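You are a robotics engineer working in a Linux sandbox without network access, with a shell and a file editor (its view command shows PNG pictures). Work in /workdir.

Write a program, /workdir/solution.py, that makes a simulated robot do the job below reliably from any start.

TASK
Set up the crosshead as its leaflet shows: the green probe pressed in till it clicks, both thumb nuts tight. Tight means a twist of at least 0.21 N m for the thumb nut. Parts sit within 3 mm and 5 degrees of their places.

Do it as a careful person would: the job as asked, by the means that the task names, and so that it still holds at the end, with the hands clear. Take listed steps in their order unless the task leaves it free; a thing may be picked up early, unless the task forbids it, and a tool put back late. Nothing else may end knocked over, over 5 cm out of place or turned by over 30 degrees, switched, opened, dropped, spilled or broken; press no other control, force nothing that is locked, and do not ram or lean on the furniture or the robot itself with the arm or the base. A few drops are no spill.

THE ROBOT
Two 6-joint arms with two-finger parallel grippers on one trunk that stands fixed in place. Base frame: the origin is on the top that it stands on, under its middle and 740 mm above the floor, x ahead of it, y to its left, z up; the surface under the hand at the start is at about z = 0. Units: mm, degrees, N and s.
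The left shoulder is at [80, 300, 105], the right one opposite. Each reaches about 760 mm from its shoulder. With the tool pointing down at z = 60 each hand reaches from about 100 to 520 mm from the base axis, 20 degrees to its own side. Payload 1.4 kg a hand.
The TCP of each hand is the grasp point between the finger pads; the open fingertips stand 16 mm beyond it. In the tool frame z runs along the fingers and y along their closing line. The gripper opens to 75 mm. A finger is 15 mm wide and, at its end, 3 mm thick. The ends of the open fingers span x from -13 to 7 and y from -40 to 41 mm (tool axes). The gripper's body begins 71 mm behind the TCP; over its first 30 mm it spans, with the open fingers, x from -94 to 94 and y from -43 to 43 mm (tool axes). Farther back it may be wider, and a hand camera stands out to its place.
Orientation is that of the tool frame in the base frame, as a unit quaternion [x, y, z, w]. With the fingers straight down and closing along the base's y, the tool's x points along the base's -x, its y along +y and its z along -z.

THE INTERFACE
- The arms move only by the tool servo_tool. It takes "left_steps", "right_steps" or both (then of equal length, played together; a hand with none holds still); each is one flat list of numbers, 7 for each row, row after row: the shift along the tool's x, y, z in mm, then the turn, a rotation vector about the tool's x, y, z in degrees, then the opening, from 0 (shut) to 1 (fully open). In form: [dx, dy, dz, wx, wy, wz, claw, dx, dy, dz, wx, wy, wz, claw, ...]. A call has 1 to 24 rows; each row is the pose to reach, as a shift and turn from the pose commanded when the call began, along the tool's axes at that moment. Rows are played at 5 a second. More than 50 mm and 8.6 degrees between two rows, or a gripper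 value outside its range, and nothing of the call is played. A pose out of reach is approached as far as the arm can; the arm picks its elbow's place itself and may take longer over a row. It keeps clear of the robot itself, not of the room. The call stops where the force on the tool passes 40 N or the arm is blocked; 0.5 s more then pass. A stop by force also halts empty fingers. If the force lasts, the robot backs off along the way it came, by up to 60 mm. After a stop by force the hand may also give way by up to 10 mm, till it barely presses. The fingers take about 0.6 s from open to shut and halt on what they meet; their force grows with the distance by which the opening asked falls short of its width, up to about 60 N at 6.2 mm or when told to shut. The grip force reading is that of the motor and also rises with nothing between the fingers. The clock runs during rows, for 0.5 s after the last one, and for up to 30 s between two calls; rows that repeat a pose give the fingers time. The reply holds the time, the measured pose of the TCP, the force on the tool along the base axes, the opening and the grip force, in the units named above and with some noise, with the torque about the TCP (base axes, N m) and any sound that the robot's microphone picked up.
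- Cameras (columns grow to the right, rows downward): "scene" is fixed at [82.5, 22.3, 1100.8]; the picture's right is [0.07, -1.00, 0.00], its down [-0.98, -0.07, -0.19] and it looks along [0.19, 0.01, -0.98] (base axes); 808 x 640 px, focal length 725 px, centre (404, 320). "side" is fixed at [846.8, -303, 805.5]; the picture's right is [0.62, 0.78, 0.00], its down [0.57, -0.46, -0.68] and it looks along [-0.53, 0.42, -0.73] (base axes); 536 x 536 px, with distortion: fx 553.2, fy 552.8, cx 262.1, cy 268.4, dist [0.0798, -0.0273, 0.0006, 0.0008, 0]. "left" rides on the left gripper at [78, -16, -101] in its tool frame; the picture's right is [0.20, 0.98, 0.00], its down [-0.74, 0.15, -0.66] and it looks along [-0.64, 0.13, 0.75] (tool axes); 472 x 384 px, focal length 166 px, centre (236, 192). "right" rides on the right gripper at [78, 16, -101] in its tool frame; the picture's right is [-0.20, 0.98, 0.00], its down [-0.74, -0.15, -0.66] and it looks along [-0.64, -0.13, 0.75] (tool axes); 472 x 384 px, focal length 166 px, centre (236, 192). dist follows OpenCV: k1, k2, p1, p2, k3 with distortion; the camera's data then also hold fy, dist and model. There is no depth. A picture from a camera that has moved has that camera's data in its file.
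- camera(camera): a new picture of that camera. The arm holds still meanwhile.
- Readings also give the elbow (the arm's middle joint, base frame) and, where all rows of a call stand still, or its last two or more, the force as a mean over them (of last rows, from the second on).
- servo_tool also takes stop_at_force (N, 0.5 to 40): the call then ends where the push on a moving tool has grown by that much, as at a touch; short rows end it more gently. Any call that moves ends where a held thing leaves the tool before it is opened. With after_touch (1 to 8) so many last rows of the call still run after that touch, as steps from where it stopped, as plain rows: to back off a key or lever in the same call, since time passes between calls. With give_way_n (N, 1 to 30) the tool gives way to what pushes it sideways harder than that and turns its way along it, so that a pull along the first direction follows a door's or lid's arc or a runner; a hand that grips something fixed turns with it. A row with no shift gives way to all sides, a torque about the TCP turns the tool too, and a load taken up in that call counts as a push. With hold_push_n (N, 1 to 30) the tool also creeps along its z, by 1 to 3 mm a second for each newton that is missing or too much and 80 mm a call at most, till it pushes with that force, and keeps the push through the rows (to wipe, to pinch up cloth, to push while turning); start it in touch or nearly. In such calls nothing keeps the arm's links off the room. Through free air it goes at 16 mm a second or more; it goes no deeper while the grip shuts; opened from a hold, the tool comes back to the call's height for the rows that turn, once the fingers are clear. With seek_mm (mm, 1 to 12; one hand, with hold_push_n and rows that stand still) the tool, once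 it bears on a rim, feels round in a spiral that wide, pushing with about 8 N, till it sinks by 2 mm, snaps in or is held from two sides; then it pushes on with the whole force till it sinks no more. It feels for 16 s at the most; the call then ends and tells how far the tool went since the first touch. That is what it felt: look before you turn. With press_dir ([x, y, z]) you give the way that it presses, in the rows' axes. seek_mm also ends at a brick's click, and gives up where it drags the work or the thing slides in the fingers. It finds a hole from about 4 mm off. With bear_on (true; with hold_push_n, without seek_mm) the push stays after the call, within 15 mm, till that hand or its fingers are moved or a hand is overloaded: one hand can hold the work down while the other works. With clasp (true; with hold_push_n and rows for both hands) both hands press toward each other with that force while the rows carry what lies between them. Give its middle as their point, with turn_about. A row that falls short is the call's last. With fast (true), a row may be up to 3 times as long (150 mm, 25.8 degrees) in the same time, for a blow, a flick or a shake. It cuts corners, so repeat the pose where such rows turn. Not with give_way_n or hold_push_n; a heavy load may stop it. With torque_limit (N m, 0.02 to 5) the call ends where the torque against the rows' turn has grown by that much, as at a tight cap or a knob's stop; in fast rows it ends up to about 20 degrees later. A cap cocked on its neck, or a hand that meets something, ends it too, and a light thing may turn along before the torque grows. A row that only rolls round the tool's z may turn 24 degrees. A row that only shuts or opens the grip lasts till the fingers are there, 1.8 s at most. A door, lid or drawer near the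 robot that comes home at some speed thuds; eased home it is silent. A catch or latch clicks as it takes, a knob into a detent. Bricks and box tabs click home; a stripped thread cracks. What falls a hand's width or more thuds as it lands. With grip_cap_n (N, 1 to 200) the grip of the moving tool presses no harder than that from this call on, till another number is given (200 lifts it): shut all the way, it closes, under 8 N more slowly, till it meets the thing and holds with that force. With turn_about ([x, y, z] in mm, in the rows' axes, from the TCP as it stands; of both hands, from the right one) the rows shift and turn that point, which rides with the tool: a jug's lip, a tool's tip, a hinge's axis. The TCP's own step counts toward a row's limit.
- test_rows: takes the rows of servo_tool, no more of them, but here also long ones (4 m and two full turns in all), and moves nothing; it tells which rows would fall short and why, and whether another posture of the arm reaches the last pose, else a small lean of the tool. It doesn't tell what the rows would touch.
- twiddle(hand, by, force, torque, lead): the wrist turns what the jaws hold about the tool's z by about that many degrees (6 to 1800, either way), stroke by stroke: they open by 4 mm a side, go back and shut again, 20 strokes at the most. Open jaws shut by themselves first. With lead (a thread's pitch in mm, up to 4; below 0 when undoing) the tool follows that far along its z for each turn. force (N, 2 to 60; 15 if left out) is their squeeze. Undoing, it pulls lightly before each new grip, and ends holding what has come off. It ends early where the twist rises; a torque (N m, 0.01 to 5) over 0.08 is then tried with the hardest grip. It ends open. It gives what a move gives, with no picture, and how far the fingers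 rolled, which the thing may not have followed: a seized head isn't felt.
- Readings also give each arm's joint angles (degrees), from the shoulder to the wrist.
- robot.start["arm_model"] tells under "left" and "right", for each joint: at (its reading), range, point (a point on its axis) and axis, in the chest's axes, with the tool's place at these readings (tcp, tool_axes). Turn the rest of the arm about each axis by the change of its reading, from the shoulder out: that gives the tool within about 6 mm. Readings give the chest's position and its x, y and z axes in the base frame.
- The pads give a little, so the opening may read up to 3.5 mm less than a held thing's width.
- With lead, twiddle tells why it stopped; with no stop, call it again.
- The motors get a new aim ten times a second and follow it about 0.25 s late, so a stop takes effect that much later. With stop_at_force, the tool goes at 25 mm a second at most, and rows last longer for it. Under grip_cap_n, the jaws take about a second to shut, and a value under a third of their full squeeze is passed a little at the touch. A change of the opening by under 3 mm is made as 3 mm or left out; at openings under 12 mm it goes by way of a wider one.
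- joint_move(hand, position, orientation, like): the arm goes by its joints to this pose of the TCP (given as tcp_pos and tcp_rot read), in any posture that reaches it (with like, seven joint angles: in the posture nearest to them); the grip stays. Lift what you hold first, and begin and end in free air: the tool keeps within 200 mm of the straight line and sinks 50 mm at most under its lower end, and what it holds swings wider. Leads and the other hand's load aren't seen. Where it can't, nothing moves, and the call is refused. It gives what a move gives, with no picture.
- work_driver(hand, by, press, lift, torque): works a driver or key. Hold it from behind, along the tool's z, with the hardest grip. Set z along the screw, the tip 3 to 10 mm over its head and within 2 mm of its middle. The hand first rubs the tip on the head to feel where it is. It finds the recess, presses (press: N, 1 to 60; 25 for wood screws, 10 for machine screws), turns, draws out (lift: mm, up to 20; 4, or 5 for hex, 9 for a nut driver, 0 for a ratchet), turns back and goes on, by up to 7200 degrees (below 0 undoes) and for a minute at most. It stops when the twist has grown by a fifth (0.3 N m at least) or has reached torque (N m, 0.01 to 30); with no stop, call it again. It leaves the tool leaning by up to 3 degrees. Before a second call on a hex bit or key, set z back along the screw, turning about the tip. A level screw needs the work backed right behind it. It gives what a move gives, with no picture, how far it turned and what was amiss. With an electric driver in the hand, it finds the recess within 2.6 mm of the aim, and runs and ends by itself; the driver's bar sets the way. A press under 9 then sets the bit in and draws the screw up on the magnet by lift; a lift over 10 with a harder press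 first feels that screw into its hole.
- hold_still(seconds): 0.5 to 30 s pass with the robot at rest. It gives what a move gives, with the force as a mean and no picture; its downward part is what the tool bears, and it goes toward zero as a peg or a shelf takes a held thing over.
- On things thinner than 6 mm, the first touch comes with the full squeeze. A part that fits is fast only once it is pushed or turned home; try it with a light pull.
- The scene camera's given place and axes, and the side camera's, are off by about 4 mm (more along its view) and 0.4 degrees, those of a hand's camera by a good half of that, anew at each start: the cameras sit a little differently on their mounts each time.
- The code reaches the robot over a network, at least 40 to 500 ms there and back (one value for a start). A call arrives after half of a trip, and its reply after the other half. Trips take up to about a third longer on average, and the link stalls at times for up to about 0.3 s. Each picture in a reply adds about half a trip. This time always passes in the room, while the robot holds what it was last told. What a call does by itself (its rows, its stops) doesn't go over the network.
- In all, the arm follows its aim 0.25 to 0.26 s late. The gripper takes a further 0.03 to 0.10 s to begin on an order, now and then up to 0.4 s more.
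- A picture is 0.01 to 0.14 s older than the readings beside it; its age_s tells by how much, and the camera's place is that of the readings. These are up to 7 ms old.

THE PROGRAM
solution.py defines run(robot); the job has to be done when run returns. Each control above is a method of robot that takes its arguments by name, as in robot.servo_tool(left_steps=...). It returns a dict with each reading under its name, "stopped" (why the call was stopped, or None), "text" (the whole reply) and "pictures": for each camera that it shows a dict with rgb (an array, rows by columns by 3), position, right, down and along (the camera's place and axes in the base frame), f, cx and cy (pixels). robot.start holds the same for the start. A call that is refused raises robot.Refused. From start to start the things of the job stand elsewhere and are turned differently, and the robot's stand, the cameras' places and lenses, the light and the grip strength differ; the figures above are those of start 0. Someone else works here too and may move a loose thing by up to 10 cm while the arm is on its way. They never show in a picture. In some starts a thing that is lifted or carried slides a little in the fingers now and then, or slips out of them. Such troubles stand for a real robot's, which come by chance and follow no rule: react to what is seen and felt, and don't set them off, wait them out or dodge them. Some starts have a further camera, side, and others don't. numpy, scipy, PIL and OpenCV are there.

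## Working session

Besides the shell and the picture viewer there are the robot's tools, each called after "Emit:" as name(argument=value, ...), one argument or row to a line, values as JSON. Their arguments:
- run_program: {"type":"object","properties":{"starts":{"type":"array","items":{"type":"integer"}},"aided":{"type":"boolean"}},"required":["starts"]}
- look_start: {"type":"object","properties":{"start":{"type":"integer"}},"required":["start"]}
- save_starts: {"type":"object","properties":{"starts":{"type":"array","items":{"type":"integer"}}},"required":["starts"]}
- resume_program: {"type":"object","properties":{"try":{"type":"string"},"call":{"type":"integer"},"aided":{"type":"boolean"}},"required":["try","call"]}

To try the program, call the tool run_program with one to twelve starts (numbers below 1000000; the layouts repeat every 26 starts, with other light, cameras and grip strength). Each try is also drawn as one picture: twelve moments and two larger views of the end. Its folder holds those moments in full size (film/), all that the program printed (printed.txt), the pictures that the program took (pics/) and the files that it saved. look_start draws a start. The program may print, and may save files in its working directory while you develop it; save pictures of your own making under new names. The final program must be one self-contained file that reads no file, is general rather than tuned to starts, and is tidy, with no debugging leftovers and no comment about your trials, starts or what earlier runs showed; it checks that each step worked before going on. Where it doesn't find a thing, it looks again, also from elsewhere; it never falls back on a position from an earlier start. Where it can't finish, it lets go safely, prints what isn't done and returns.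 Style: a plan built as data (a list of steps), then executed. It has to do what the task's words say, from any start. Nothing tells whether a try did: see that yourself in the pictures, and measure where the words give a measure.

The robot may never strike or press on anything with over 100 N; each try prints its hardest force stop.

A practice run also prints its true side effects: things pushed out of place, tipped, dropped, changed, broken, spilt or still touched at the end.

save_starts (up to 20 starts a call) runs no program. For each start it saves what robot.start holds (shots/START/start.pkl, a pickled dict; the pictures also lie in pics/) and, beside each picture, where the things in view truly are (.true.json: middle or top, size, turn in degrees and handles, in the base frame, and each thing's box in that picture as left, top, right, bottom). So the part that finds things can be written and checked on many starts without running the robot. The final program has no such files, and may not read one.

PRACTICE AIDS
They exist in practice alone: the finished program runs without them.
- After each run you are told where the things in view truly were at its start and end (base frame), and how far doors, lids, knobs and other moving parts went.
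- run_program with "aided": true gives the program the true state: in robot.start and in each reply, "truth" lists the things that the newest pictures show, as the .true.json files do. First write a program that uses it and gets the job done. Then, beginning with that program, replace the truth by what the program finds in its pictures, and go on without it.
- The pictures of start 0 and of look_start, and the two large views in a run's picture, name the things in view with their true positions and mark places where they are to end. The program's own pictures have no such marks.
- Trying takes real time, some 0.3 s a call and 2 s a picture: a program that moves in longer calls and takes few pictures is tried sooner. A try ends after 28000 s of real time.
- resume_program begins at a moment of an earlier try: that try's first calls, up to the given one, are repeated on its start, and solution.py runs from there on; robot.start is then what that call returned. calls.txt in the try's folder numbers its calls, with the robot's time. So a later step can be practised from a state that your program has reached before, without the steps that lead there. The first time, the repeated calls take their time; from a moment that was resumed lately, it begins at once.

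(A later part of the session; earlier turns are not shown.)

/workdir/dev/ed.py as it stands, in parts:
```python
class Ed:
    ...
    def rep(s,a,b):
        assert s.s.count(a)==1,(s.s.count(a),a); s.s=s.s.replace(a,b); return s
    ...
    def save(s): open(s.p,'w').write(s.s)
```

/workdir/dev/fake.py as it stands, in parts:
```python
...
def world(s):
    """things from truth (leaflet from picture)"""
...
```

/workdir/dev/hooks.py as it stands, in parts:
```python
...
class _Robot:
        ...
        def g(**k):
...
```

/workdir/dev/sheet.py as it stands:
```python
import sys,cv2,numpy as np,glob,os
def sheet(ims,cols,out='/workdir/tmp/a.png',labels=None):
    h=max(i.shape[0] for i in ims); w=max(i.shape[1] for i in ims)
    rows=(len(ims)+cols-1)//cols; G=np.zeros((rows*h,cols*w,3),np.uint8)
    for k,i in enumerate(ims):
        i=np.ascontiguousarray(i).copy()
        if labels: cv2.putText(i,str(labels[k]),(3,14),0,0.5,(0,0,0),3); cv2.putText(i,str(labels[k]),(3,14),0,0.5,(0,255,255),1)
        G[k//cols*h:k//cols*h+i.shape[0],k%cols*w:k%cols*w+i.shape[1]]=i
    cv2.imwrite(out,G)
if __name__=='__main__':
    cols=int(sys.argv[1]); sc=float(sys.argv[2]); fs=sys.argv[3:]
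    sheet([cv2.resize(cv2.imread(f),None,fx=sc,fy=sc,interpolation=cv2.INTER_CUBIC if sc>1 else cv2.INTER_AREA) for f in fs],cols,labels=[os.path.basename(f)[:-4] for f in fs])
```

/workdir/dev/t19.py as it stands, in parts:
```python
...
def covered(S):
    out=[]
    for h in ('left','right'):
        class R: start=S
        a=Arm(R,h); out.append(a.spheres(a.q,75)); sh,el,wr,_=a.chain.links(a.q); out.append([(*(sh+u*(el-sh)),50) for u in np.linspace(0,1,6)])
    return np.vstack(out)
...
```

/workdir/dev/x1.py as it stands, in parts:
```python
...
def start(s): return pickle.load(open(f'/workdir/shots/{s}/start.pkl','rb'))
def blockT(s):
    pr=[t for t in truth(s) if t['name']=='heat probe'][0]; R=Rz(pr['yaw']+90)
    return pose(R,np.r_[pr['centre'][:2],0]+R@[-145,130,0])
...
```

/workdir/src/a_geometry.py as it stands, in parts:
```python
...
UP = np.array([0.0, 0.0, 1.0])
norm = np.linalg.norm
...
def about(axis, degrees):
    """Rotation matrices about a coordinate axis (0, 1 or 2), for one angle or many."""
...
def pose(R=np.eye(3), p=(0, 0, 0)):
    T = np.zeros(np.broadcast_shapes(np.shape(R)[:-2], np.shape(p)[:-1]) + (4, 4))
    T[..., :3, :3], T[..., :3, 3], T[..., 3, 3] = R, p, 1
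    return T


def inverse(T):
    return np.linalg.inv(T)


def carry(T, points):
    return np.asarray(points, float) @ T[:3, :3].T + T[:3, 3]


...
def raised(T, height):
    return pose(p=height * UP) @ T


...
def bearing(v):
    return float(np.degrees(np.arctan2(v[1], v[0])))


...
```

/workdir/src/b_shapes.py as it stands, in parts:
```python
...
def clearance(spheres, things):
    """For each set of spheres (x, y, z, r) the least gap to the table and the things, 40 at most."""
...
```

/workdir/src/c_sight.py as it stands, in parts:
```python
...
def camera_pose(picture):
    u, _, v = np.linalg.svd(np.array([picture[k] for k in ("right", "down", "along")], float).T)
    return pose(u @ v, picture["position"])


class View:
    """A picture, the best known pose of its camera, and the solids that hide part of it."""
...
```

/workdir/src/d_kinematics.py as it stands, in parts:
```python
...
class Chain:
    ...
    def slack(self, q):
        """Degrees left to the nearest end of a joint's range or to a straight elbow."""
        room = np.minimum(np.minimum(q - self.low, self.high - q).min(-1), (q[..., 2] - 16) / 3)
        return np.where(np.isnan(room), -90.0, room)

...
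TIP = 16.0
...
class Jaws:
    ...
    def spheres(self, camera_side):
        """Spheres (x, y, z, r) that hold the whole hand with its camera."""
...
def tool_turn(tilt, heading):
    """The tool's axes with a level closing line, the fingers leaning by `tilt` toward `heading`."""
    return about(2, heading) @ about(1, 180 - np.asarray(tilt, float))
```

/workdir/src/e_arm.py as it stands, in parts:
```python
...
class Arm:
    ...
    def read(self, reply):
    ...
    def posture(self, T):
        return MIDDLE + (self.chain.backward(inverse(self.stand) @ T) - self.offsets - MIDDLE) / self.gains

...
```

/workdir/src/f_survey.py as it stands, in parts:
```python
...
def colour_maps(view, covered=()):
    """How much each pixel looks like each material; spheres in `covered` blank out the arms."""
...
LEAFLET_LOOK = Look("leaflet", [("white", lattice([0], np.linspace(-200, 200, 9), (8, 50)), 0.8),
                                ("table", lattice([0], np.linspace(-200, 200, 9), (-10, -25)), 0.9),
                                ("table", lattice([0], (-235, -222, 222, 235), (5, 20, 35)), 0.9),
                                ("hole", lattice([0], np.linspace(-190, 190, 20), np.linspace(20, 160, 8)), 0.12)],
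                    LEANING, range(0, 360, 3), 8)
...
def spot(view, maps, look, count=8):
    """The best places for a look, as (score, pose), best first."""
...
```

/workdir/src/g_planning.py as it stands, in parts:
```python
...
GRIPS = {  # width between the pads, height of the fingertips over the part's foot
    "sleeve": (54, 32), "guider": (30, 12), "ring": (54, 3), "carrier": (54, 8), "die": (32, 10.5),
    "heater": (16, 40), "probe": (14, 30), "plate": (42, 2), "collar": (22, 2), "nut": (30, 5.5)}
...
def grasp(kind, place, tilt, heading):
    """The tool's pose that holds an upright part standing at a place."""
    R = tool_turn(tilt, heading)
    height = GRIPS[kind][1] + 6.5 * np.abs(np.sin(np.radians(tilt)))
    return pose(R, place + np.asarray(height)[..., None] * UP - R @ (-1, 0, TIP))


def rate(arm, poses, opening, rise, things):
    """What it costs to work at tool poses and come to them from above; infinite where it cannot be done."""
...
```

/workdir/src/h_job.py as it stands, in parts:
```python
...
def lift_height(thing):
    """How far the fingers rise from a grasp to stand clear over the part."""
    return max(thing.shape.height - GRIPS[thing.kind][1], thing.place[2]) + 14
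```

```bash
cd /workdir && cat dev/hooks.py dev/build.py dev/ed.py dev/fake.py dev/t6.py dev/t15.py dev/e3.py dev/t19.py dev/t20.py dev/lg.sh; nproc; ls runs
```

```text
import time as _t, pickle as _pk, traceback as _tb
np.set_printoptions(precision=2,suppress=True,linewidth=220)
_LOG=open('log.txt','w',buffering=1); _N=[0,0,0.]; _T0=_t.time(); _FITS=[]
def _f(a):
    if isinstance(a,(float,np.floating)): return '%.2f'%a
    if isinstance(a,list): return '['+' '.join(_f(x) for x in a)+']'
    return str(a)
def dbg(*a): _LOG.write('%d t%.0f '%(_N[0],_N[2])+' '.join(_f(x) for x in a)+'\n')
def dbg_fit(tag,view,shape,fit,others):
    _N[1]+=1; dbg('#%d'%_N[1],tag,'agree %.2f n %d'%(fit.agreement,fit.count),fit.shift)
    c=view.project(carry(fit.T,shape.middle+(UP*0 if shape is not BLOCK else UP*0))); d=norm(view.T[:3,3]-carry(fit.T,shape.middle)); half=float(np.clip(1.3*shape.reach*view.focal[0]/d,28,130)); k=160/half
    M=np.array([[k,0,k*(half-c[0])],[0,k,k*(half-c[1])]],float)
    im=cv2.warpAffine((255*(np.clip(view.rgb,0,255)/255)**.8).astype(np.uint8)[:,:,::-1].copy(),M,(320,320),flags=cv2.INTER_CUBIC)
    o=Outline(view,shape,fit.T,others)
    if len(o.points):
        for p in o.at(fit.T)[0]@M[:,:2].T+M[:,2]: cv2.circle(im,tuple(np.round(p*4).astype(int)),4,(0,0,255),-1,cv2.LINE_AA,2)
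    cv2.putText(im,'%s %.2f'%(tag,fit.agreement),(3,314),0,.5,(0,255,255),1); cv2.imwrite('f%03d.jpg'%_N[1],im,[cv2.IMWRITE_JPEG_QUALITY,92])
    _FITS.append(dict(truth=_TR.get('now'),given=view.given,i=_N[1],call=_N[0],tag=tag,cam=view.T.copy(),T=fit.T.copy(),tool=view.hiders[0][1] if view.hiders else None,width=2*view.hiders[0][0].half if view.hiders else None,agree=fit.agreement))
_TR={}
_KEYS={'stopped','text','pictures','truth'}
class _Robot:
    def __init__(s,r): s._r=r; s.start=r.start; s.Refused=r.Refused
    def __getattr__(s,n):
        f=getattr(s._r,n)
        def g(**k):
            r=f(**k); _N[0]+=1; _N[2]=r.get('clock',_N[2])
            if r.get('stopped'): dbg('STOPPED',r['stopped'])
            for key in r:
                if key not in _KEYS and key not in s.start and not any(w in key for w in ('mean force','joints allow','taken','stopped in','stops so far')) and n!='test_rows': dbg('KEY',n,key,str(r[key])[:200])
            if 'truth' in r and r.get('pictures'):
                _TR['now']=r['truth']
                for t in r['truth']:
                    old=[o for o in _TR.setdefault(t['name'],[]) if norm(np.subtract(o[:3],t['centre']))<2.5 and abs(o[3]-t['tilt'])<3]
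                    if not old:
                        _TR[t['name']].append([*t['centre'],t['tilt']])
                        if _N[0]>3: dbg('TRUTH',t['name'],np.array(t['centre']),t['tilt'])
            return r
        return g
import sys as _sys, types as _ty
def _named(robot): return dict(SHAPES,BLOCK=BLOCK,RACK=RACK,POST=POST,LEAFLET=LEAFLET,robot=robot)
def _mod(): m=_ty.ModuleType(__name__); m.__dict__.update(globals()); _sys.modules[__name__]=m
def _dump(job,name):
    _mod(); ids={id(v):k for k,v in _named(job.robot).items()}
    ids.update({id(a.reply):'reply' for a in job.arms}); ids[id(job.table)]='table'
    class P(_pk.Pickler):
        def persistent_id(s,o): return ids.get(id(o))
    P(open('state_%s.pkl'%name,'wb')).dump((job,_N[0])); dbg('STATE',name,'call',_N[0])
def _load(robot,path):
    _mod(); d=_named(robot); d['reply']=robot.start; d['table']=None
    class U(_pk.Unpickler):
        def persistent_load(s,k): return d[k]
    job,_N[0]=U(open(path,'rb')).load(); return job
_perform=Job.perform
def _perf(job,step):
    _dump(job,[i for i,x in enumerate(PLAN) if x is step][0]); return _perform(job,step)
Job.perform=_perf
_run=run
def run(robot):
    try: globals().get('devrun',_run)(_Robot(robot))
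    except Exception: dbg(_tb.format_exc()); print(_tb.format_exc()[-400:])
    finally: _pk.dump(_FITS,open('fits.pkl','wb')); dbg('END real %.0f'%(_t.time()-_T0))
_vinit=View.__init__
def _vi(s,p,*a): _vinit(s,p,*a); s.given=np.array(p['position'])
View.__init__=_vi
_cal=Arm.calibrate
def _c(arm,*a): _cal(arm,*a); arm.sightings[-1].lag=arm.aim-arm.q; arm.sightings[-1].held=arm.held and arm.held.kind
Arm.calibrate=_c
"""build.py [final | extra.py]"""
import glob,sys,re
src='\n\n\n'.join(open(f).read().strip('\n') for f in sorted(glob.glob('/workdir/src/*.py')))+'\n'
a=sys.argv[1] if len(sys.argv)>1 else ''
if a=='final': src=re.sub(r'(?m)^ *dbg(_fit)?\(.*\n','',src)
else: src="import os; os.environ['OMP_NUM_THREADS']=os.environ['OPENBLAS_NUM_THREADS']='1'\n"+src+'\n\n'+open('/workdir/dev/hooks.py').read()+(open(a).read() if a else '')
open('/workdir/solution.py','w').write(src); compile(src,'s','exec'); print(len(src.splitlines()),'lines')
class Ed:
    def __init__(s,n):
        import glob; s.p=glob.glob('/workdir/src/%s*.py'%n)[0]; s.s=open(s.p).read()
    def rep(s,a,b):
        assert s.s.count(a)==1,(s.s.count(a),a); s.s=s.s.replace(a,b); return s
    def cut(s,a,b,new=''):
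        """replace from a up to (not including) b"""
        i=s.s.index(a); j=s.s.index(b,i+1) if b else len(s.s); old=s.s[i:j]; s.s=s.s[:i]+new+s.s[j:]; return old
    def save(s): open(s.p,'w').write(s.s)
from lib import *
from calstudy import NAME
def world(s):
    """things from truth (leaflet from picture)"""
    S=start(s); tr=truth(s)
    pr=[t for t in tr if t['name']=='heat probe']
    pr=pr[0]; yaw=pr['yaw']+90; B=flat(*pr['centre'][:2],yaw)@flat(-145,130)
    things=[Thing('block',BLOCK,B),Thing('rack',RACK,B@flat(145,-218)),Thing('post',POST,np.eye(4)),Thing('base',ARM_BASE,flat(60,300)),Thing('base',ARM_BASE,flat(60,-300))]
    for t in tr:
        k=NAME.get(t['name'])
        if k: things.append(Thing(k,SHAPES[k],flat(*t['centre'][:2],t['yaw'],22 if k=='probe' else 0)))
    fn=f'/workdir/tmp/leaf{s}.pkl'
    if not os.path.exists(fn):
        P=S['pictures']['scene']; v=View(P,camera_pose(P)); c=[T for sc,T in spot(v,colour_maps(v),LEAFLET_LOOK,30) if abs((bearing(T[:,0])-yaw+180)%360-180)<5]
        pickle.dump(c[0] if c else B@flat(275,0)@LEANING,open(fn,'wb'))
    things.append(Thing('leaflet',LEAFLET,pickle.load(open(fn,'rb'))))
    class R: start=S
    return things,[Arm(R,h) for h in('left','right')]
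from fake import *
import sys
for s in map(int,sys.argv[1:]):
    things,arms=world(s); B=things[0].T; t0=time.time(); out=[]
    for action,seat in PLAN:
        if action is not Job.fit: continue
        kind=seat.kind; cand=[t for t in things if t.kind==kind and not t.fitted]
        if not cand: out.append(kind[:3]+':-'); continue
        goal=B@flat(*seat.place[:2],90,seat.place[2]); w=GRIPS[kind][0]
        put=np.array([grasp_costs(a,kind,goal,w+8,seat.rise,things)[1].min(1) for a in arms])
        takes=np.array([[grasp_costs(a,kind,t.T,min(75,w+16),lift_height(t),[o for o in things if o is not t])[1].min(1) for a in arms] for t in cand])
        c=put+takes+np.abs(TILTS-10)/10; k,i,j=np.unravel_index(c.argmin(),c.shape); t=cand[k]; r=min(norm((t.place-a.chain.base)[:2]) for a in arms)
        if c.min()>13: out.append(kind[:3]+':'+('%s%d(%d)'%('LR'[i],TILTS[j],c.min()) if np.isfinite(c.min()) else ('RELAY%d'%r if np.isfinite(takes[k]).any() else 'FAR%d'%r)+('' if np.isfinite(put).any() else '!NOPUT')))
        t.T=goal; t.fitted=True
    print(s,np.round(B[:2,3]),round(bearing(B[:,0])),*out,flush=True)
from lib import *
import sys,types
def load(path):
    class R: start=start(0)
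    class U(pickle.Unpickler):
        def find_class(s,m,n): return globals()[n] if n in globals() and 'numpy' not in m else super().find_class(m,n)
        def persistent_load(s,k): return dict(SHAPES,BLOCK=BLOCK,RACK=RACK,POST=POST,LEAFLET=LEAFLET,robot=R,reply=R.start,table=None)[k]
    return U(open(path,'rb')).load()[0]
def torques(ch,q):
    """gravity torque (Nm) on each joint for rough masses"""
    def U(q):
        sh,el,wr,T=ch.links(q)
        return 9.81e-3*(0.9*(T@(-30,0,-115,1))[...,2]+0.4*wr[...,2]+0.5*(el[...,2]+wr[...,2])/2+1.0*el[...,2])
    return np.stack([-(U(q+d)-U(q-d))/np.radians(.02) for d in .01*np.eye(6)],-1)
def study(arm,S,flex,lash,gain=0,show=False):
    q,seen,W=(np.array([getattr(s,k) for s in S]) for k in('q','seen','weight')); B=S[0].landmark.T; foot=pose(p=arm.chain.base); tau=torques(arm.chain,q)
    def misses(x,q=q,seen=seen,tau=tau):
        y=x[:15]*MODEL_SPREAD
        dq=y[:6]+x[15:21]*flex*tau+x[21:27]*lash*np.tanh(tau/.05)+x[27:33]*gain*(q-q.mean(0))
        o=foot@twist(y[6:12])@inverse(foot)@arm.chain.forward(q+dq)@twist([0,0,0,*y[12:]])@arm.given_mount@seen
        return untwist(inverse(o)@B)
    def err(x,keep=slice(None)): return np.r_[(W@misses(x)[...,None])[keep].ravel(),x]
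    r=least_squares(err,np.zeros(33),method='lm'); m=misses(r.x)
    loo=np.array([misses(least_squares(err,r.x,method='lm',args=(np.arange(len(S))!=i,)).x)[i] for i in range(len(S))])
    print(flex,lash,gain,'cost %.0f'%(2*r.cost),'rms',m.std(0),'loo',loo.std(0),'\n   flex',r.x[15:21]*flex,'lash',r.x[21:27]*lash,'gain',r.x[27:]*gain*100)
    if show:
        for a,b,t in zip(q,m,tau): print(np.round(a),b,t[1:])
if __name__=='__main__':
  for path in sys.argv[1:]:
    job=load(path)
    for arm in job.arms:
        S=[s for s in arm.sightings if s.landmark.kind=='block']; print(arm.side,len(S))
        study(arm,S,0,0,0,True); study(arm,S,.4,0); study(arm,S,0,.3); study(arm,S,.4,.3); study(arm,S,0,0,.02)
def devrun(robot):
    self=job=_load(robot,'/workdir/runs/023_start0/state_screw13.pkl'); step=PLAN[13]
    nut = min((t for t in self.things if t.kind == "nut"), key=lambda t: norm(t.place - self.seat(step, self.block.T)[:3, 3]))
    arm, tilt, first, last = self.strokes(step, self.others(nut))
    middle = (first + last) / 2
    arm.opening = 44
    self.travel(arm, raised(grasp("nut", nut.place, tilt+10, middle), 16))
    view, block = self.see_block(arm)
    place = self.seat(step, block)[:3, 3] - 8 * UP
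    arm.line(grasp("nut", place, tilt, middle), 6)
    def arc(a, b, pace):
        return arm.posture(grasp("nut", place, tilt, np.linspace(a, b, int(abs(a - b) / pace) + 2)[1:]))
    def tr(): return [(t['centre'],t['yaw']) for t in robot.camera(camera='scene')['truth'] if 'nut' in t['name'] and t['centre'][2]>100]
    at = middle; n=0
    for stroke in range(18):
        arm.follow(arc(at, first, 22), fast=True, free=False)
        e=arm.pose[:3,3]-grasp("nut", place, tilt, first)[:3,3]
        arm.set_opening(0, grip_cap_n=12)
        g=(arm.width, arm.reply[arm.side + "_finger_force"])
        arm.follow(arc(first, last, 14), fast=True, free=False)
        load = arm.load(place)
        dbg("stroke", stroke, e, *g, arm.width, load, arm.reply[arm.side + "_wrist_torque"], arm.aim - arm.q, arm.heard)
        f=self.locate(arm, arm.look(), nut, 8)
        arm.set_opening(44)
        at = last
        n+= -load[5] > 0.2
        if n==2: break
    arm.follow(arc(at, first, 22), fast=True, free=False)
    arm.set_opening(0, grip_cap_n=200)
    for torque in np.r_[np.repeat(np.arange(.1,.85,.1),2),np.repeat(np.arange(1,2.1,.2),2)]:
        arm.bear(place, 0, torque)
        dbg("twist", torque, bearing(arm.pose[:, 1]), arm.load(place), arm.reply[arm.side + "_wrist_torque"], arm.heard)
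        if arm.heard: break
    arm.bear(place)
    arm.set_opening(48); print(arm.reply['text'][:900])
    arm.line(raised(arm.pose, 15), 8)
"""survey candidates for starts -> tmp/cand_<s>.pkl"""
from lib import *
from calstudy import NAME
from x1 import blockT
import sys
def covered(S):
    out=[]
    for h in ('left','right'):
        class R: start=S
        a=Arm(R,h); out.append(a.spheres(a.q,75)); sh,el,wr,_=a.chain.links(a.q); out.append([(*(sh+u*(el-sh)),50) for u in np.linspace(0,1,6)])
    return np.vstack(out)
def alltruth(s):
    tr={}
    for k in range(4): tr.update({(t['name'],tuple(t['centre'])):t for t in truth(s%26+26*k)})
    return list(tr.values())
if __name__=='__main__':
  for s in map(int,sys.argv[1:]):
    S=start(s); out={}; B=blockT(s%26); cov=covered(S)
    for cam in ('scene','side'):
        P=S['pictures'][cam]; v=View(P,camera_pose(P)); maps=colour_maps(v,cov)
        f=search_shape(v,BLOCK,B,np.array([20,20,5,0,0,1]),shifts(B,30,2),reaches=(4,3,2,1.5))
        if f.agreement>.5: v.T=B@inverse(f.T)@v.T
        things=[Thing('block',BLOCK,B),Thing('base',ARM_BASE,flat(60,300)),Thing('base',ARM_BASE,flat(60,-300))]
        c=[T for sc,T in spot(v,maps,LEAFLET_LOOK,30) if abs((bearing(T[:,0])-bearing(B[:,0])+180)%360-180)<5] if cam=='scene' else c
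        if c: things.append(Thing('leaflet',LEAFLET,c[0]))
        for t in things: blank(v,maps,t)
        found=spot_parts(v,maps,SHAPES,[(RACK,B@flat(145,-218))])
        vis=[t for t in alltruth(s) if t['name'] in NAME and v.inside(v.project(np.array(t['centre'],float)),14) and (to_segment(cov[:,:3],np.array(t['centre'],float),v.T[:3,3])-cov[:,3]).min()>20
             and not v.hidden(np.array([t['centre']],float),[(x.shape,x.T) for x in things]+[(RACK,B@flat(145,-218))]*(t['name']!='heat probe'),12)[0]]
        for sc,t in found:
            if sc>.8: blank(v,maps,t)
        blank(v,maps,Thing('rack',RACK,B@flat(145,-218)))
        out[cam]=(f.agreement,[(sc,t.kind,t.T) for sc,t in found],vis,[(sc,T[:2,3]) for sc,T in spot(v,maps,TIN_LOOK,5)])
    pickle.dump(out,open(f'/workdir/tmp/cand_{s}.pkl','wb'))
from lib import *
from calstudy import NAME
import sys
for cam in ('scene','side'):
    miss=[];wrong=[];n=0;tins=[];low=[]
    for f in glob.glob('/workdir/tmp/cand_*.pkl'):
        s=int(f.split('_')[1][:-4]); ag,found,vis,tn=pickle.load(open(f,'rb'))[cam]; got=[]
        from t19 import alltruth
        tr=[t for t in alltruth(s) if t['name'] in NAME]
        for sc,k,T in found:
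            t=Thing(k,SHAPES[k],T); t.sc=sc
            if sc>.3 and not any(overlap(g,t) for g in got) and sum(g.kind==k for g in got)<PART_COUNTS.get(k,1): got.append(t)
        near=lambda g,t: norm(carry(g.T,g.shape.middle)[:2]-t['centre'][:2])<(12 if ag>.5 else 25) and NAME[t['name']]==g.kind
        for t in vis:
            n+=1; m=[g for g in got if near(g,t)]
            if not m: miss.append('%s/%d'%(NAME[t['name']],s))
            else: low.append((round(m[0].sc,2),m[0].kind,s))
        wrong+=[(round(g.sc,2),g.kind,s,[NAME[t['name']] for t in tr if norm(g.place[:2]-t['centre'][:2])<25] or g.place[:2].round().astype(int).tolist()) for g in got if not any(near(g,t) for t in tr)]
    f=lambda a:' '.join('/'.join(map(str,x)) for x in a).replace("'",'').replace(', ',',')
    print(cam,n,'miss',len(miss),*sorted(miss)[:60]); print('low',f(sorted(low)[:25])); print('wrong',len(wrong),f(sorted(wrong)[::-1][:24]))
#!/bin/bash
# lg.sh [run] : compact log
r=${1:-$(ls -d /workdir/runs/*|tail -1)}; [ -d "$r" ] || r=$(ls -d /workdir/runs/$1*|tail -1)
grep -v -E " (found|calibrated) |stops so far|^left_|^right_|changed by as much" $r/log.txt | sed -E 's/ +/ /g; s/\[ /[/g; s/Step\(kind=//' | cut -c1-${W:-220}
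2
002_start1
004_start0
005_start0
006_start0
007_start0
008_start16
008_start22
009_start16
010_start0
011_start0
012_start0
013_start0
014_start0
015_start0
016_start0
017_start0
018_start0
019_start0
020_start0
021_start0
022_start0
023_start0
024_start0
025_start1
025_start2
025_start3
025_start4
026_start0
026_start1
026_start2
026_start3
026_start4
026_start5
```

View /workdir/start0/pics/000_scene.png

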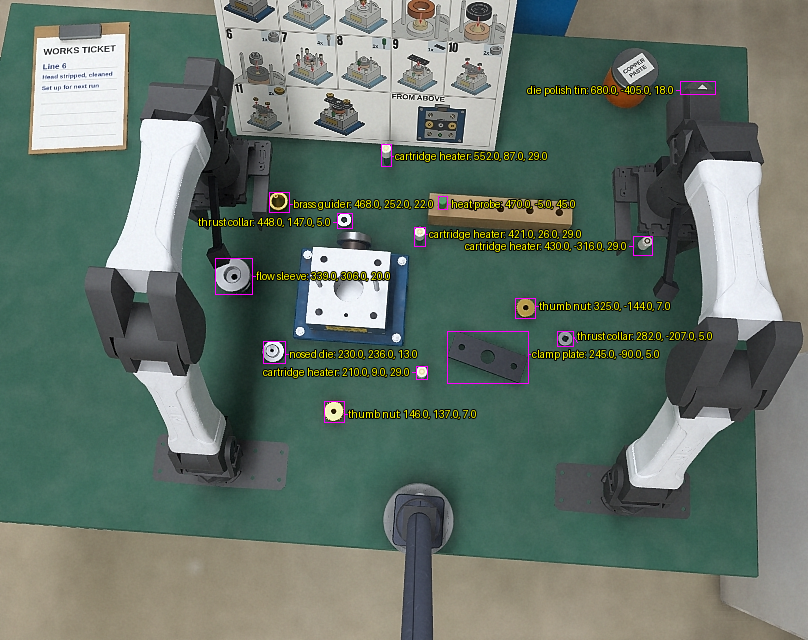

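```bash
cd /workdir && cat dev/lib.py && python dev/build.py && cd dev && (timeout 550 python t6.py $(seq 0 12) > ../tmp/t6a.txt 2>&1 & timeout 550 python t6.py $(seq 13 25) > ../tmp/t6b.txt 2>&1; wait; cat ../tmp/t6a.txt ../tmp/t6b.txt)
```

```text
import glob as _g, sys as _s
_s.path.insert(0,'/workdir/dev')
for _f in sorted(_g.glob('/workdir/src/*.py')): exec(compile(open(_f).read(),_f,'exec'))
def dbg(*a): pass
def dbg_fit(*a): pass
import pickle, json, os, glob, time
from sheet import sheet
from x1 import truth, start, loadlog, loadpics
np.set_printoptions(precision=2,suppress=True,linewidth=200)
def overlay(view,items,centre=None,half=40,k=5):
    """items: (shape,T,colour)"""
    c=view.project(carry(items[0][1],UP*items[0][0].height/2)) if centre is None else centre
    M=np.array([[k,0,k*(half-c[0])],[0,k,k*(half-c[1])]],float)
    im=cv2.warpAffine((255*(np.clip(view.rgb,0,255)/255)**.75).astype(np.uint8)[:,:,::-1].copy(),M,(int(2*half*k),int(2*half*k)),flags=cv2.INTER_CUBIC)
    for sh,T,col in items:
        o=Outline(view,sh,T,[(a,b) for a,b,_ in items if b is not T])
        if len(o.points):
            for p in o.at(T)[0]@M[:,:2].T+M[:,2]: cv2.circle(im,tuple(np.round(p*4).astype(int)),5,col,-1,cv2.LINE_AA,2)
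    return im
1701 lines
0 [325. 125.] 0
1 [325. 125.] 0
2 [325. 125.] 0
3 [325.  75.] 0
4 [ 325. -175.] 0
5 [318. 212.] -45
6 [ 354. -177.] 45 nut:FAR709
7 [318. 212.] -45
8 [325. 225.] 0 col:R45(15)
9 [325. 125.] 0 gui:L-10(14)
10 [ 354. -177.] 45
11 [ 325. -175.] 0
12 [325. 225.] 0 pla:FAR400
13 [375.  25.] 90 hea:L65(21) pla:FAR662
14 [ 354. -177.] 45 hea:FAR718 pla:RELAY146
15 [325. 125.] 0
16 [325. 125.] 0
17 [325. 225.] 0
18 [ 325. -175.] 0
19 [325. 225.] 0 nut:FAR681
20 [ 354. -177.] 45
21 [ 325. -175.] 0
22 [325. 125.] 0
23 [325. 225.] 0
24 [325. 225.] 0
25 [325. 225.] 0
```

```bash
cd /workdir && for s in 0 3; do echo == $s; W=170 dev/lg.sh 026_start$s | grep -E " hold |verified|TROUBLE|STOPPED|END|STATE" | cut -c1-130 | head -70; done; head -c 1500 runs/026_start0/printed.txt; ls runs/026_start0 | grep -v '^f[0-9]' | head -40
```

```text
== 0
5 t12 STATE 0 call 5
17 t34 hold sleeve (0, 0, 40) left 2.65 10.00 0.00 280.00
43 t63 verified sleeve 0.65 63 [-0.44 -0.34 -0.83]
43 t63 STATE 1 call 43
43 t63 hold guider (0, 0, 68.5) left 3.18 10.00 350.00 270.00
72 t95 verified guider 0.64 60 [-0.82 -0.82 -0.22]
72 t95 STATE 2 call 72
73 t95 hold ring (0, 0, 80) left 2.50 10.00 40.00 290.00
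98 t127 verified ring 0.74 109 [-0.27 0.32 -1.05]
98 t127 STATE 3 call 98
98 t127 hold carrier (0, 0, 90) left 3.38 15.00 0.00 300.00
125 t158 verified carrier 0.80 141 [-0.62 -0.47 -2.35]
125 t158 STATE 4 call 125
126 t158 hold die (0, 0, 104) left 3.17 10.00 10.00 290.00
149 t184 verified die 0.88 80 [0.69 0.84 0.68]
149 t184 STATE 5 call 149
149 t184 hold heater (40, 40, 32.5) left 3.93 5.00 300.00 20.00
182 t223 verified heater 0.88 102 [0.67 -0.5 -1.75]
182 t223 STATE 6 call 182
197 t252 hold heater (40, -40, 32.5) right 7.34 55.00 40.00 100.00
224 t284 verified heater 0.77 91 [3.77 -0.44 -0.78]
224 t284 STATE 7 call 224
224 t284 hold heater (-40, 40, 32.5) left 4.63 30.00 340.00 350.00
256 t329 verified heater 0.87 100 [-0.43 -1.68 -1.6 ]
256 t329 STATE 8 call 256
256 t329 hold heater (-40, -40, 32.5) right 4.96 30.00 0.00 10.00
286 t370 verified heater 0.73 98 [-0.06 -0.4 0.1 ]
286 t370 STATE 9 call 286
286 t370 hold probe (-42, 0, 46) left 5.81 40.00 340.00 0.00
337 t436 verified probe 0.88 82 [0.46 0.13 0.28]
337 t436 STATE 10 call 337
337 t436 hold plate (0, 0, 121) left 5.61 20.00 253.76 270.26
366 t468 verified plate 0.80 105 [-0.34 -0.47 -0.78]
366 t468 STATE 11 call 366
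366 t468 hold collar (0, 42, 131) left 4.50 30.00 290.00 330.00
393 t497 verified collar 0.96 45 [-0.75 0.23 0.3 ]
393 t497 STATE 12 call 393
393 t497 hold collar (0, -42, 131) left 9.28 -10.00 50.00 200.00
423 t533 verified collar 1.00 46 [-0.03 1.63 -0.78]
423 t533 STATE 13 call 423
424 t533 hold nut (0, 42, 140) left 3.37 15.00 330.00 330.00
469 t576 verified nut 0.96 94 [-1.24 -3.49 4.89]
469 t576 STATE 14 call 469
525 t680 verified run down 0.83 93 [-0.95 -2.28 -1.49]
525 t680 STATE 15 call 525
525 t680 hold nut (0, -42, 140) left 3.93 25.00 300.00 320.00
555 t712 verified nut 0.95 88 [-1.77 -2.98 5.92]
555 t712 STATE 16 call 555
611 t817 verified run down 0.93 93 [-0.93 -2.18 -0.86]
611 t817 STATE 17 call 611
826 t1047 STATE 18 call 826
971 t1200 STOPPED stopped in row 3 (left hand): the held thing left the tool; the commanded pose is now the measured one
971 t1200 TROUBLE the hand slid off the nut
1106 t1349 STATE 19 call 1106
1126 t1378 END real 2719
== 3
5 t12 STATE 0 call 5
18 t36 hold sleeve (0, 0, 40) left 3.47 15.00 340.00 290.00
47 t65 verified sleeve 0.66 78 [-0.33 0.04 -0.36]
47 t65 STATE 1 call 47
48 t65 hold guider (0, 0, 68.5) left 3.22 10.00 320.00 270.00
74 t91 verified guider 0.69 73 [-1.71 -0.87 -2.05]
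74 t91 STATE 2 call 74
74 t91 hold ring (0, 0, 80) left 2.94 15.00 0.00 290.00
99 t121 verified ring 0.78 106 [0.17 -0.07 -0.17]
99 t121 STATE 3 call 99
99 t121 hold carrier (0, 0, 90) left 3.29 15.00 300.00 300.00
126 t151 verified carrier 0.75 125 [0.08 -0.12 -1.61]
126 t151 STATE 4 call 126
126 t151 hold die (0, 0, 104) left 3.45 15.00 350.00 300.00
150 t176 verified die 0.91 78 [1.07 0.99 1.17]
150 t176 STATE 5 call 150
150 t176 hold heater (40, 40, 32.5) left 8.10 60.00 300.00 270.00
186 t216 verified heater 0.85 89 [0.34 -0.8 0.13]
186 t216 STATE 6 call 186
201 t246 hold heater (40, -40, 32.5) right 7.43 50.00 40.00 110.00
231 t279 verified heater 0.88 92 [3.35 -0.28 -1.15]
231 t279 STATE 7 call 231
231 t279 hold heater (-40, 40, 32.5) left 4.84 30.00 310.00 350.00
263 t325 verified heater 0.90 99 [0.12 -1.35 -1. ]
263 t325 STATE 8 call 263
264 t325 hold heater (-40, -40, 32.5) right 5.18 30.00 330.00 10.00
294 t364 verified heater 0.84 99 [0.05 0.06 -0. ]
294 t364 STATE 9 call 294
294 t364 hold probe (-42, 0, 46) right 6.15 40.00 30.00 0.00
344 t415 verified probe 0.92 82 [-0.21 -1.1 -0.35]
344 t415 STATE 10 call 344
344 t415 hold plate (0, 0, 121) left 5.30 35.00 299.91 269.71
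375 t459 verified plate 0.83 109 [0.22 0.22 -0.73]
375 t459 STATE 11 call 375
375 t459 hold collar (0, 42, 131) right 4.72 30.00 0.00 60.00
407 t501 verified collar 1.00 37 [0.29 -0.42 0.57]
407 t501 STATE 12 call 407
408 t501 hold collar (0, -42, 131) right 4.57 35.00 80.00 50.00
437 t529 verified collar 0.98 43 [-0.14 -0.42 0.7 ]
437 t529 STATE 13 call 437
437 t529 hold nut (0, 42, 140) left 3.86 20.00 330.00 330.00
479 t579 verified nut 0.97 94 [-1.27 -3.59 5.4 ]
479 t579 STATE 14 call 479
536 t691 verified run down 0.95 93 [-1.45 -3.28 -2.5 ]
536 t691 STATE 15 call 536
536 t691 hold nut (0, -42, 140) right 4.76 30.00 10.00 50.00
576 t739 verified nut 0.97 91 [2.15 -2.8 6.02]
576 t739 STATE 16 call 576
644 t872 verified run down 0.92 93 [-1.14 -2.84 -1.5 ]
644 t872 STATE 17 call 644
807 t1046 STOPPED stopped in row 4 (left hand): the held thing left the tool; the commanded pose is now the measured one
807 t1046 TROUBLE the hand slid off the nut
822 t1077 STOPPED stopped in row 4 (left hand): the held thing left the tool; the commanded pose is now the measured one
822 t1077 TROUBLE the hand slid off the nut
837 t1107 STOPPED stopped in row 4 (left hand): the held thing left the tool; the commanded pose is now the measured one
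837 t1107 TROUBLE the hand slid off the nut
1049 t1336 STATE 18 call 1049
1420 t1715 STATE 19 call 1420
1428 t1728 STOPPED stopped in row 4 (left hand): the held thing left the tool; the commanded pose is now the measured one
1428 t1728 TROUBLE the hand slid off the nut
1515 t1836 END real 4435
calls.txt
film
film.png
fits.pkl
log.txt
pics
printed.txt
solution.py
state_0.pkl
state_1.pkl
state_10.pkl
state_11.pkl
state_12.pkl
state_13.pkl
state_14.pkl
state_15.pkl
state_16.pkl
state_17.pkl
state_18.pkl
state_19.pkl
state_2.pkl
state_3.pkl
state_4.pkl
state_5.pkl
state_6.pkl
state_7.pkl
state_8.pkl
state_9.pkl
```

```bash
cd /workdir/dev && cat > t21.py <<'E'
from fake import *
import sys
ims=[]
for s in map(int,sys.argv[1:]):
    things,arms=world(s); im=np.full((420,640,3),255,np.uint8)
    f=lambda p: np.c_[320-p[...,1].ravel()*.36,400-p[...,0].ravel()*.45*.8-40].astype(np.int32)
    for t in things:
        h=t.shape.hull; h=h[h[:,0]==0] if t.kind=='leaflet' else h
        cv2.polylines(im,[cv2.convexHull(f(carry(t.T,h)))],True,(0,0,0)); cv2.putText(im,t.kind[:3],tuple(f(t.place)[0].tolist()),0,.35,(0,0,255))
    for a in arms: cv2.circle(im,tuple(f(a.chain.base)[0].tolist()),int(680*.36),(255,200,200))
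    cv2.putText(im,str(s),(5,20),0,.7,(0,0,0)); ims.append(im[:400])
    for t in things:
        if t.kind in('plate','heater','nut'):
            r=min(norm((t.place-a.chain.base)[:2]) for a in arms)
            if r>600 or t.kind=='plate': print(s,t.kind,t.place,round(bearing(t.T[:,0])),round(r))
cv2.imwrite('../tmp/a.png',np.vstack([np.hstack(ims[i:i+2]) for i in range(0,len(ims),2)]))
E
python t21.py 6 12 13 14
```

```text
6 plate [ 259. -361.    0.] 22 208
6 heater [ 660. -359.    0.] -143 603
6 nut [ 759. -179.    0.] -142 709
6 nut [ 719. -416.    0.] 29 669
12 plate [451. 214.   0.] -90 400
13 plate [667.  35.   0.] -7 662
13 heater [661. 284.   0.] -143 601
13 heater [784. 238.   0.] -40 727
14 plate [ 188. -228.    0.] -141 147
14 heater [ 765. -161.    0.] 108 719
```

View /workdir/tmp/a.png

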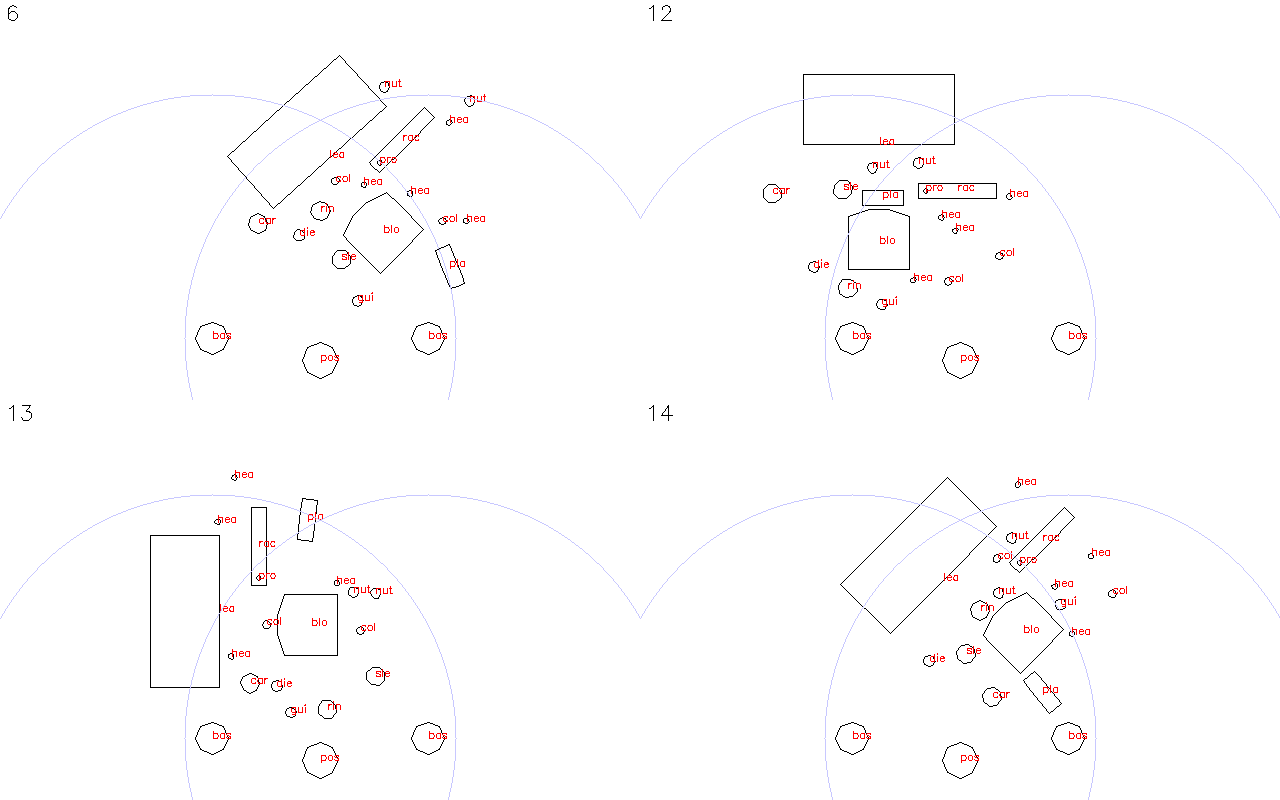

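```bash
cd /workdir/dev && cat > t22.py <<'E'
from fake import *
from t19 import covered, blockT
import sys
for s in map(int,sys.argv[1:]):
    S=start(s); P=S['pictures']['scene']; v=View(P,camera_pose(P)); B=blockT(s%26); maps=colour_maps(v,covered(S))
    print(s,[(round(sc,2),carry(inverse(B),T[:3,3])[:2].round().tolist(),round((bearing(T[:,0])-bearing(B[:,0])+180)%360-180)) for sc,T in spot(v,maps,LEAFLET_LOOK,2)])
E
python t22.py 6 32 14 40 10 20 5 7 13 39 0 3 4 8 12 19; python sheet.py 2 0.8 ../shots/6/pics/000_scene.png ../shots/14/pics/000_scene.png
```

```text
6 [(np.float64(1.1), [253.0, -42.0], -3), (np.float64(0.77), [259.0, -25.0], -3)]
32 [(np.float64(1.08), [264.0, -42.0], -3), (np.float64(0.89), [274.0, -30.0], -6)]
14 [(np.float64(1.11), [260.0, 54.0], 0), (np.float64(0.95), [263.0, 72.0], -3)]
40 [(np.float64(1.11), [265.0, 49.0], 0), (np.float64(1.03), [265.0, 26.0], 6)]
10 [(np.float64(1.1), [270.0, -1.0], 0), (np.float64(0.98), [263.0, -16.0], 3)]
20 [(np.float64(1.11), [178.0, 13.0], 0), (np.float64(0.87), [178.0, 36.0], 0)]
5 [(np.float64(1.11), [262.0, 20.0], 0), (np.float64(0.96), [269.0, 35.0], -3)]
7 [(np.float64(1.1), [247.0, -11.0], 0), (np.float64(0.86), [242.0, -29.0], 9)]
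13 [(np.float64(0.98), [253.0, -37.0], 0), (np.float64(0.74), [254.0, -22.0], 0)]
39 [(np.float64(0.87), [269.0, -37.0], 0), (np.float64(0.7), [264.0, -55.0], 6)]
0 [(np.float64(1.0), [257.0, -9.0], 0), (np.float64(0.79), [258.0, 7.0], 0)]
3 [(np.float64(1.04), [257.0, -7.0], 0), (np.float64(0.91), [258.0, 8.0], 0)]
4 [(np.float64(1.1), [251.0, 16.0], 0), (np.float64(0.9), [251.0, 34.0], 0)]
8 [(np.float64(0.82), [242.0, -33.0], 0), (np.float64(0.6), [252.0, -243.0], 75)]
12 [(np.float64(0.64), [290.0, 81.0], -24), (np.float64(0.58), [256.0, 398.0], 96)]
19 [(np.float64(0.66), [235.0, 58.0], -3), (np.float64(0.61), [321.0, 401.0], 96)]
```

View /workdir/tmp/a.png

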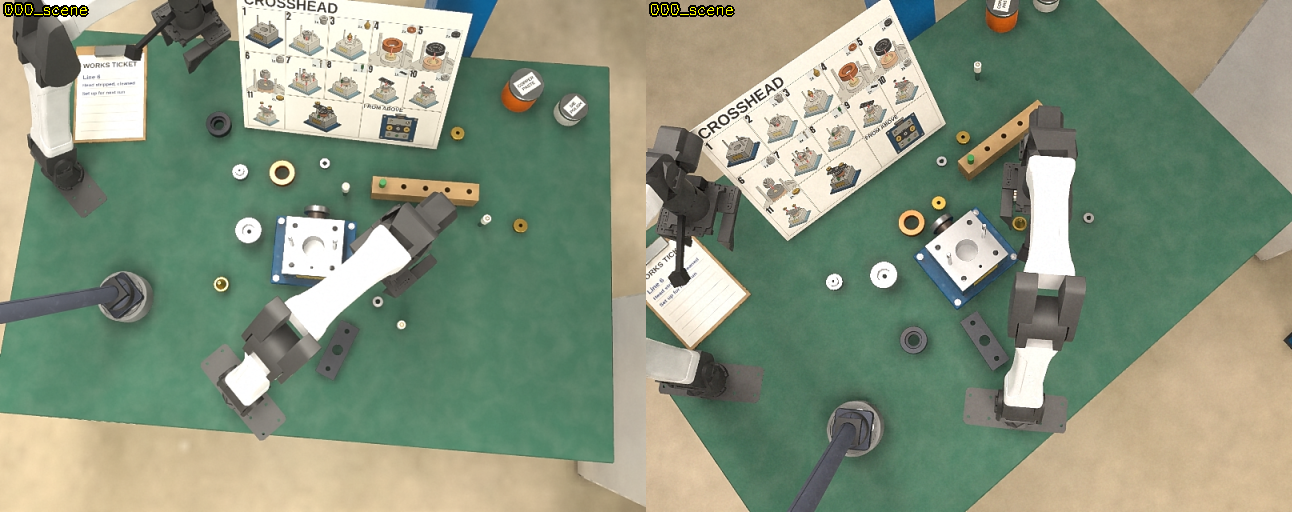

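```bash
cd /workdir/dev && python - <<'E'
from ed import Ed
e=Ed('d_')
e.rep("""        found += [(-44, 0, -120, 38),""","""        found += [(6, y, -76, 12) for y in (-30, -10, 10, 30)]
        found += [(-44, 0, -120, 38),""").save()
E
cat > t23.py <<'E'
from fake import *
def far(s,kind):
    things,arms=world(s); c=[t for t in things if t.kind==kind]
    t=max(c,key=lambda t:min(norm((t.place-a.chain.base)[:2]) for a in arms)); arm=min(arms,key=lambda a:norm((t.place-a.chain.base)[:2]))
    order=['sleeve','guider','ring','carrier','die','heater','probe','plate','collar','nut']
    return t,arm,arms,[o for o in things if o is not t and not (o.kind in order[:order.index(kind)+1])]
for s,kind in((13,'heater'),(14,'heater'),(19,'nut'),(6,'nut')):
    t,arm,arms,oth=far(s,kind); print(s,kind,t.place,bearing(t.place-arm.chain.base))
    for dz in (0,3,6):
        TL=np.arange(-45,76,2.5); H=np.arange(-180,180,5.)
        c=rate(arm,grasp(kind,t.place+dz*UP,TL[:,None],H),GRIPS[kind][0]+16,lift_height(t),oth); i,j=np.unravel_index(c.argmin(),c.shape)
        print('  dz',dz,round(c.min(),1),TL[i],H[j],[(float(TL[a]),float(H[b]),int(c[a,b])) for a,b in zip(*np.nonzero(c<30))][:14])
for s in (12,13,14):
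    t,arm,arms,oth=far(s,'plate')
    for dx in (0,-20,20,-38,38):
        TL=np.arange(-45,66,5.); H=bearing(t.T[:,0])+np.array([0,180.])
        o=[]
        for a in arms:
            c=rate(a,grasp('plate',t.place+dx*t.T[:3,0],TL[:,None],H),58,lift_height(t),oth); i,j=np.unravel_index(c.argmin(),c.shape); o+=[a.side,round(c.min(),1),TL[i],round(H[j])]
        print(s,dx,*o)
for s in (6,19):
    t,arm,arms,oth=far(s,'nut'); out=bearing(t.place-arm.chain.base)
    TL=np.arange(20,71,5.); H=out+np.arange(-60,61,10.); RL=np.arange(-90,91,30.)
    R=tool_turn(TL[:,None,None],H[:,None])@about(2,RL)
    for da in (-60,-45,-30,-15,0,15,30):
        d=about(2,out+da)[:,0]; tip=t.place+20*d+8*UP; P=pose(R,tip-R@(0,0,TIP))
        c=rate(arm,P,0,25,oth)+rate(arm,pose(p=-60*d)@P,0,25,oth); k=np.unravel_index(c.argmin(),c.shape)
        print(s,da,round(c.min(),1),TL[k[0]],round(H[k[1]]-out),RL[k[2]],'path',clearance(np.c_[np.linspace(t.place,t.place-55*d,6)+17*UP,[15]*6],oth).round())
E
python t23.py
```

```text
13 heater [784. 238.   0.] -4.894603244401583
  dz 0 3.3 65.0 -5.0 [(65.0, -20.0, 8), (65.0, -15.0, 4), (65.0, -10.0, 3), (65.0, -5.0, 3), (65.0, 0.0, 10)]
  dz 3 3.4 65.0 -5.0 [(65.0, -20.0, 8), (65.0, -15.0, 4), (65.0, -10.0, 3), (65.0, -5.0, 3), (65.0, 0.0, 10)]
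  dz 6 2.5 67.5 -5.0 [(65.0, -15.0, 4), (65.0, -10.0, 3), (65.0, -5.0, 3), (65.0, 0.0, 10), (67.5, -25.0, 10), (67.5, -20.0, 4), (67.5, -15.0, 2), (67.5, -10.0, 2), (67.5, -5.0, 2), (67.5, 0.0, 9)]
14 heater [ 765. -161.    0.] 11.15355791820358
  dz 0 inf -45.0 -180.0 []
  dz 3 inf -45.0 -180.0 []
  dz 6 12.1 62.5 10.0 [(62.5, 10.0, 12)]
19 nut [682.  22.   0.] -24.082032901436573
  dz 0 inf -45.0 -180.0 []
  dz 3 inf -45.0 -180.0 []
  dz 6 inf -45.0 -180.0 []
6 nut [ 759. -179.    0.] 9.820831097381705
  dz 0 inf -45.0 -180.0 []
  dz 3 inf -45.0 -180.0 []
  dz 6 inf -45.0 -180.0 []
12 0 left inf -45.0 -90 right inf -45.0 -90
12 -20 left inf -45.0 -90 right inf -45.0 -90
12 20 left inf -45.0 -90 right inf -45.0 -90
12 -38 left inf -45.0 -90 right inf -45.0 -90
12 38 left 4.2 0.0 -90 right inf -45.0 -90
13 0 left inf -45.0 -7 right inf -45.0 -7
13 -20 left 2.7 45.0 -7 right inf -45.0 -7
13 20 left inf -45.0 -7 right inf -45.0 -7
13 -38 left 2.1 45.0 -7 right inf -45.0 -7
13 38 left inf -45.0 -7 right inf -45.0 -7
14 0 left inf -45.0 -141 right 18.8 -5.0 39
14 -20 left inf -45.0 -141 right inf -45.0 -141
14 20 left inf -45.0 -141 right inf -45.0 -141
14 -38 left inf -45.0 -141 right 17.2 15.0 39
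14 38 left 13.1 -20.0 39 right 11.4 -20.0 39
6 -60 inf 20.0 -60 -90.0 path -36.0
6 -45 inf 20.0 -60 -90.0 path -31.0
6 -30 inf 20.0 -60 -90.0 path -20.0
6 -15 inf 20.0 -60 -90.0 path -13.0
6 0 inf 20.0 -60 -90.0 path -4.0
6 15 inf 20.0 -60 -90.0 path 2.0
6 30 inf 20.0 -60 -90.0 path 2.0
19 -60 inf 20.0 -60 -90.0 path -25.0
19 -45 inf 20.0 -60 -90.0 path -21.0
19 -30 inf 20.0 -60 -90.0 path -14.0
19 -15 inf 20.0 -60 -90.0 path -4.0
19 0 inf 20.0 -60 -90.0 path 2.0
19 15 inf 20.0 -60 -90.0 path 2.0
19 30 inf 20.0 -60 -90.0 path 2.0
```

```bash
cd /workdir/dev && cat > t24.py <<'E'
from fake import *
exec(open('t23.py').read().split('for s,kind')[0])
for s in (6,19):
    t,arm,arms,oth=far(s,'nut'); out=bearing(t.place-arm.chain.base); B=oth[0].T
    L=[o for o in oth if o.kind=='leaflet'][0]; print(s,arm.side,'leaflet',carry(inverse(B),L.place),bearing(L.T[:,0]),'nut',carry(inverse(B),t.place))
    TL=np.arange(20,76,2.5); H=out+np.arange(-60,61,5.); RL=np.arange(-120,121,15.)
    R=tool_turn(TL[:,None,None],H[:,None])@about(2,RL)
    for name,off,z in (('rake',20,8),('top',3,12),('near',-8,12)):
      for da in ((0,20,40,60,90) if name=='rake' else (0,)):
        d=about(2,out+da)[:,0]; tip=t.place+off*d+z*UP; P=pose(R,tip-R@(0,0,TIP))
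        q=arm.posture(np.array([P,raised(P,20)])); ok=arm.chain.slack(q).min(0)>1.5
        if not ok.any(): print(name,da,'unreachable'); continue
        sp=arm.spheres(q[:,ok],0); sp=sp[...,(sp[0,0,:,3]>4),:]; g=clearance(sp,oth).min(0); g0=clearance(sp,[]).min(0); k=g.argmax(); i=[a[k] for a in np.nonzero(ok)]
        print(name,da,ok.sum(),'gap',g.max().round(1),'table only',g0.max().round(1),TL[i[0]],round(H[i[1]]-out),RL[i[2]],[(o.kind,clearance(sp[:,k],[o]).min().round()) for o in oth if clearance(sp[:,k],[o]).min()<clearance(sp[:,k],[]).min()])
E
python t24.py; python sheet.py 2 0.8 ../shots/19/pics/000_scene.png ../shots/45/pics/000_side.png
```

```text
6 right leaflet [253.31 -42.26   0.  ] 42.0 nut [ 285.01 -288.39    0.  ]
rake 0 1428 gap 6.4 table only 10.9 62.5 10 60.0 []
rake 20 1474 gap 6.4 table only 10.9 62.5 15 60.0 []
rake 40 1584 gap 4.4 table only 10.9 65.0 20 60.0 [('leaflet', np.float64(4.0))]
rake 60 1761 gap 0.3 table only 11.6 62.5 20 75.0 [('rack', np.float64(0.0)), ('leaflet', np.float64(2.0))]
rake 90 2105 gap -1.6 table only 12.2 62.5 25 75.0 [('rack', np.float64(-2.0)), ('leaflet', np.float64(-0.0))]
top 0 1978 gap 6.6 table only 15.6 55.0 5 60.0 [('rack', np.float64(7.0)), ('leaflet', np.float64(8.0))]
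near 0 2341 gap 5.6 table only 16.8 50.0 0 60.0 [('rack', np.float64(7.0)), ('leaflet', np.float64(6.0))]
19 left leaflet [235.39  57.57   0.  ] -3.0000000000000306 nut [ 357. -203.    0.]
rake 0 2373 gap -0.1 table only 12.8 67.5 55 -75.0 []
rake 20 2424 gap -4.7 table only 12.8 70.0 55 -60.0 [('leaflet', np.float64(-5.0))]
rake 40 2548 gap -9.2 table only 12.8 72.5 60 -75.0 []
rake 60 2724 gap -8.7 table only 13.4 72.5 60 -60.0 [('leaflet', np.float64(-9.0))]
rake 90 3076 gap -5.1 table only 13.9 57.5 35 105.0 [('leaflet', np.float64(-5.0))]
top 0 2939 gap -1.7 table only 17.4 72.5 60 -60.0 []
near 0 3328 gap 6.2 table only 17.9 60.0 35 90.0 [('leaflet', np.float64(6.0))]
```

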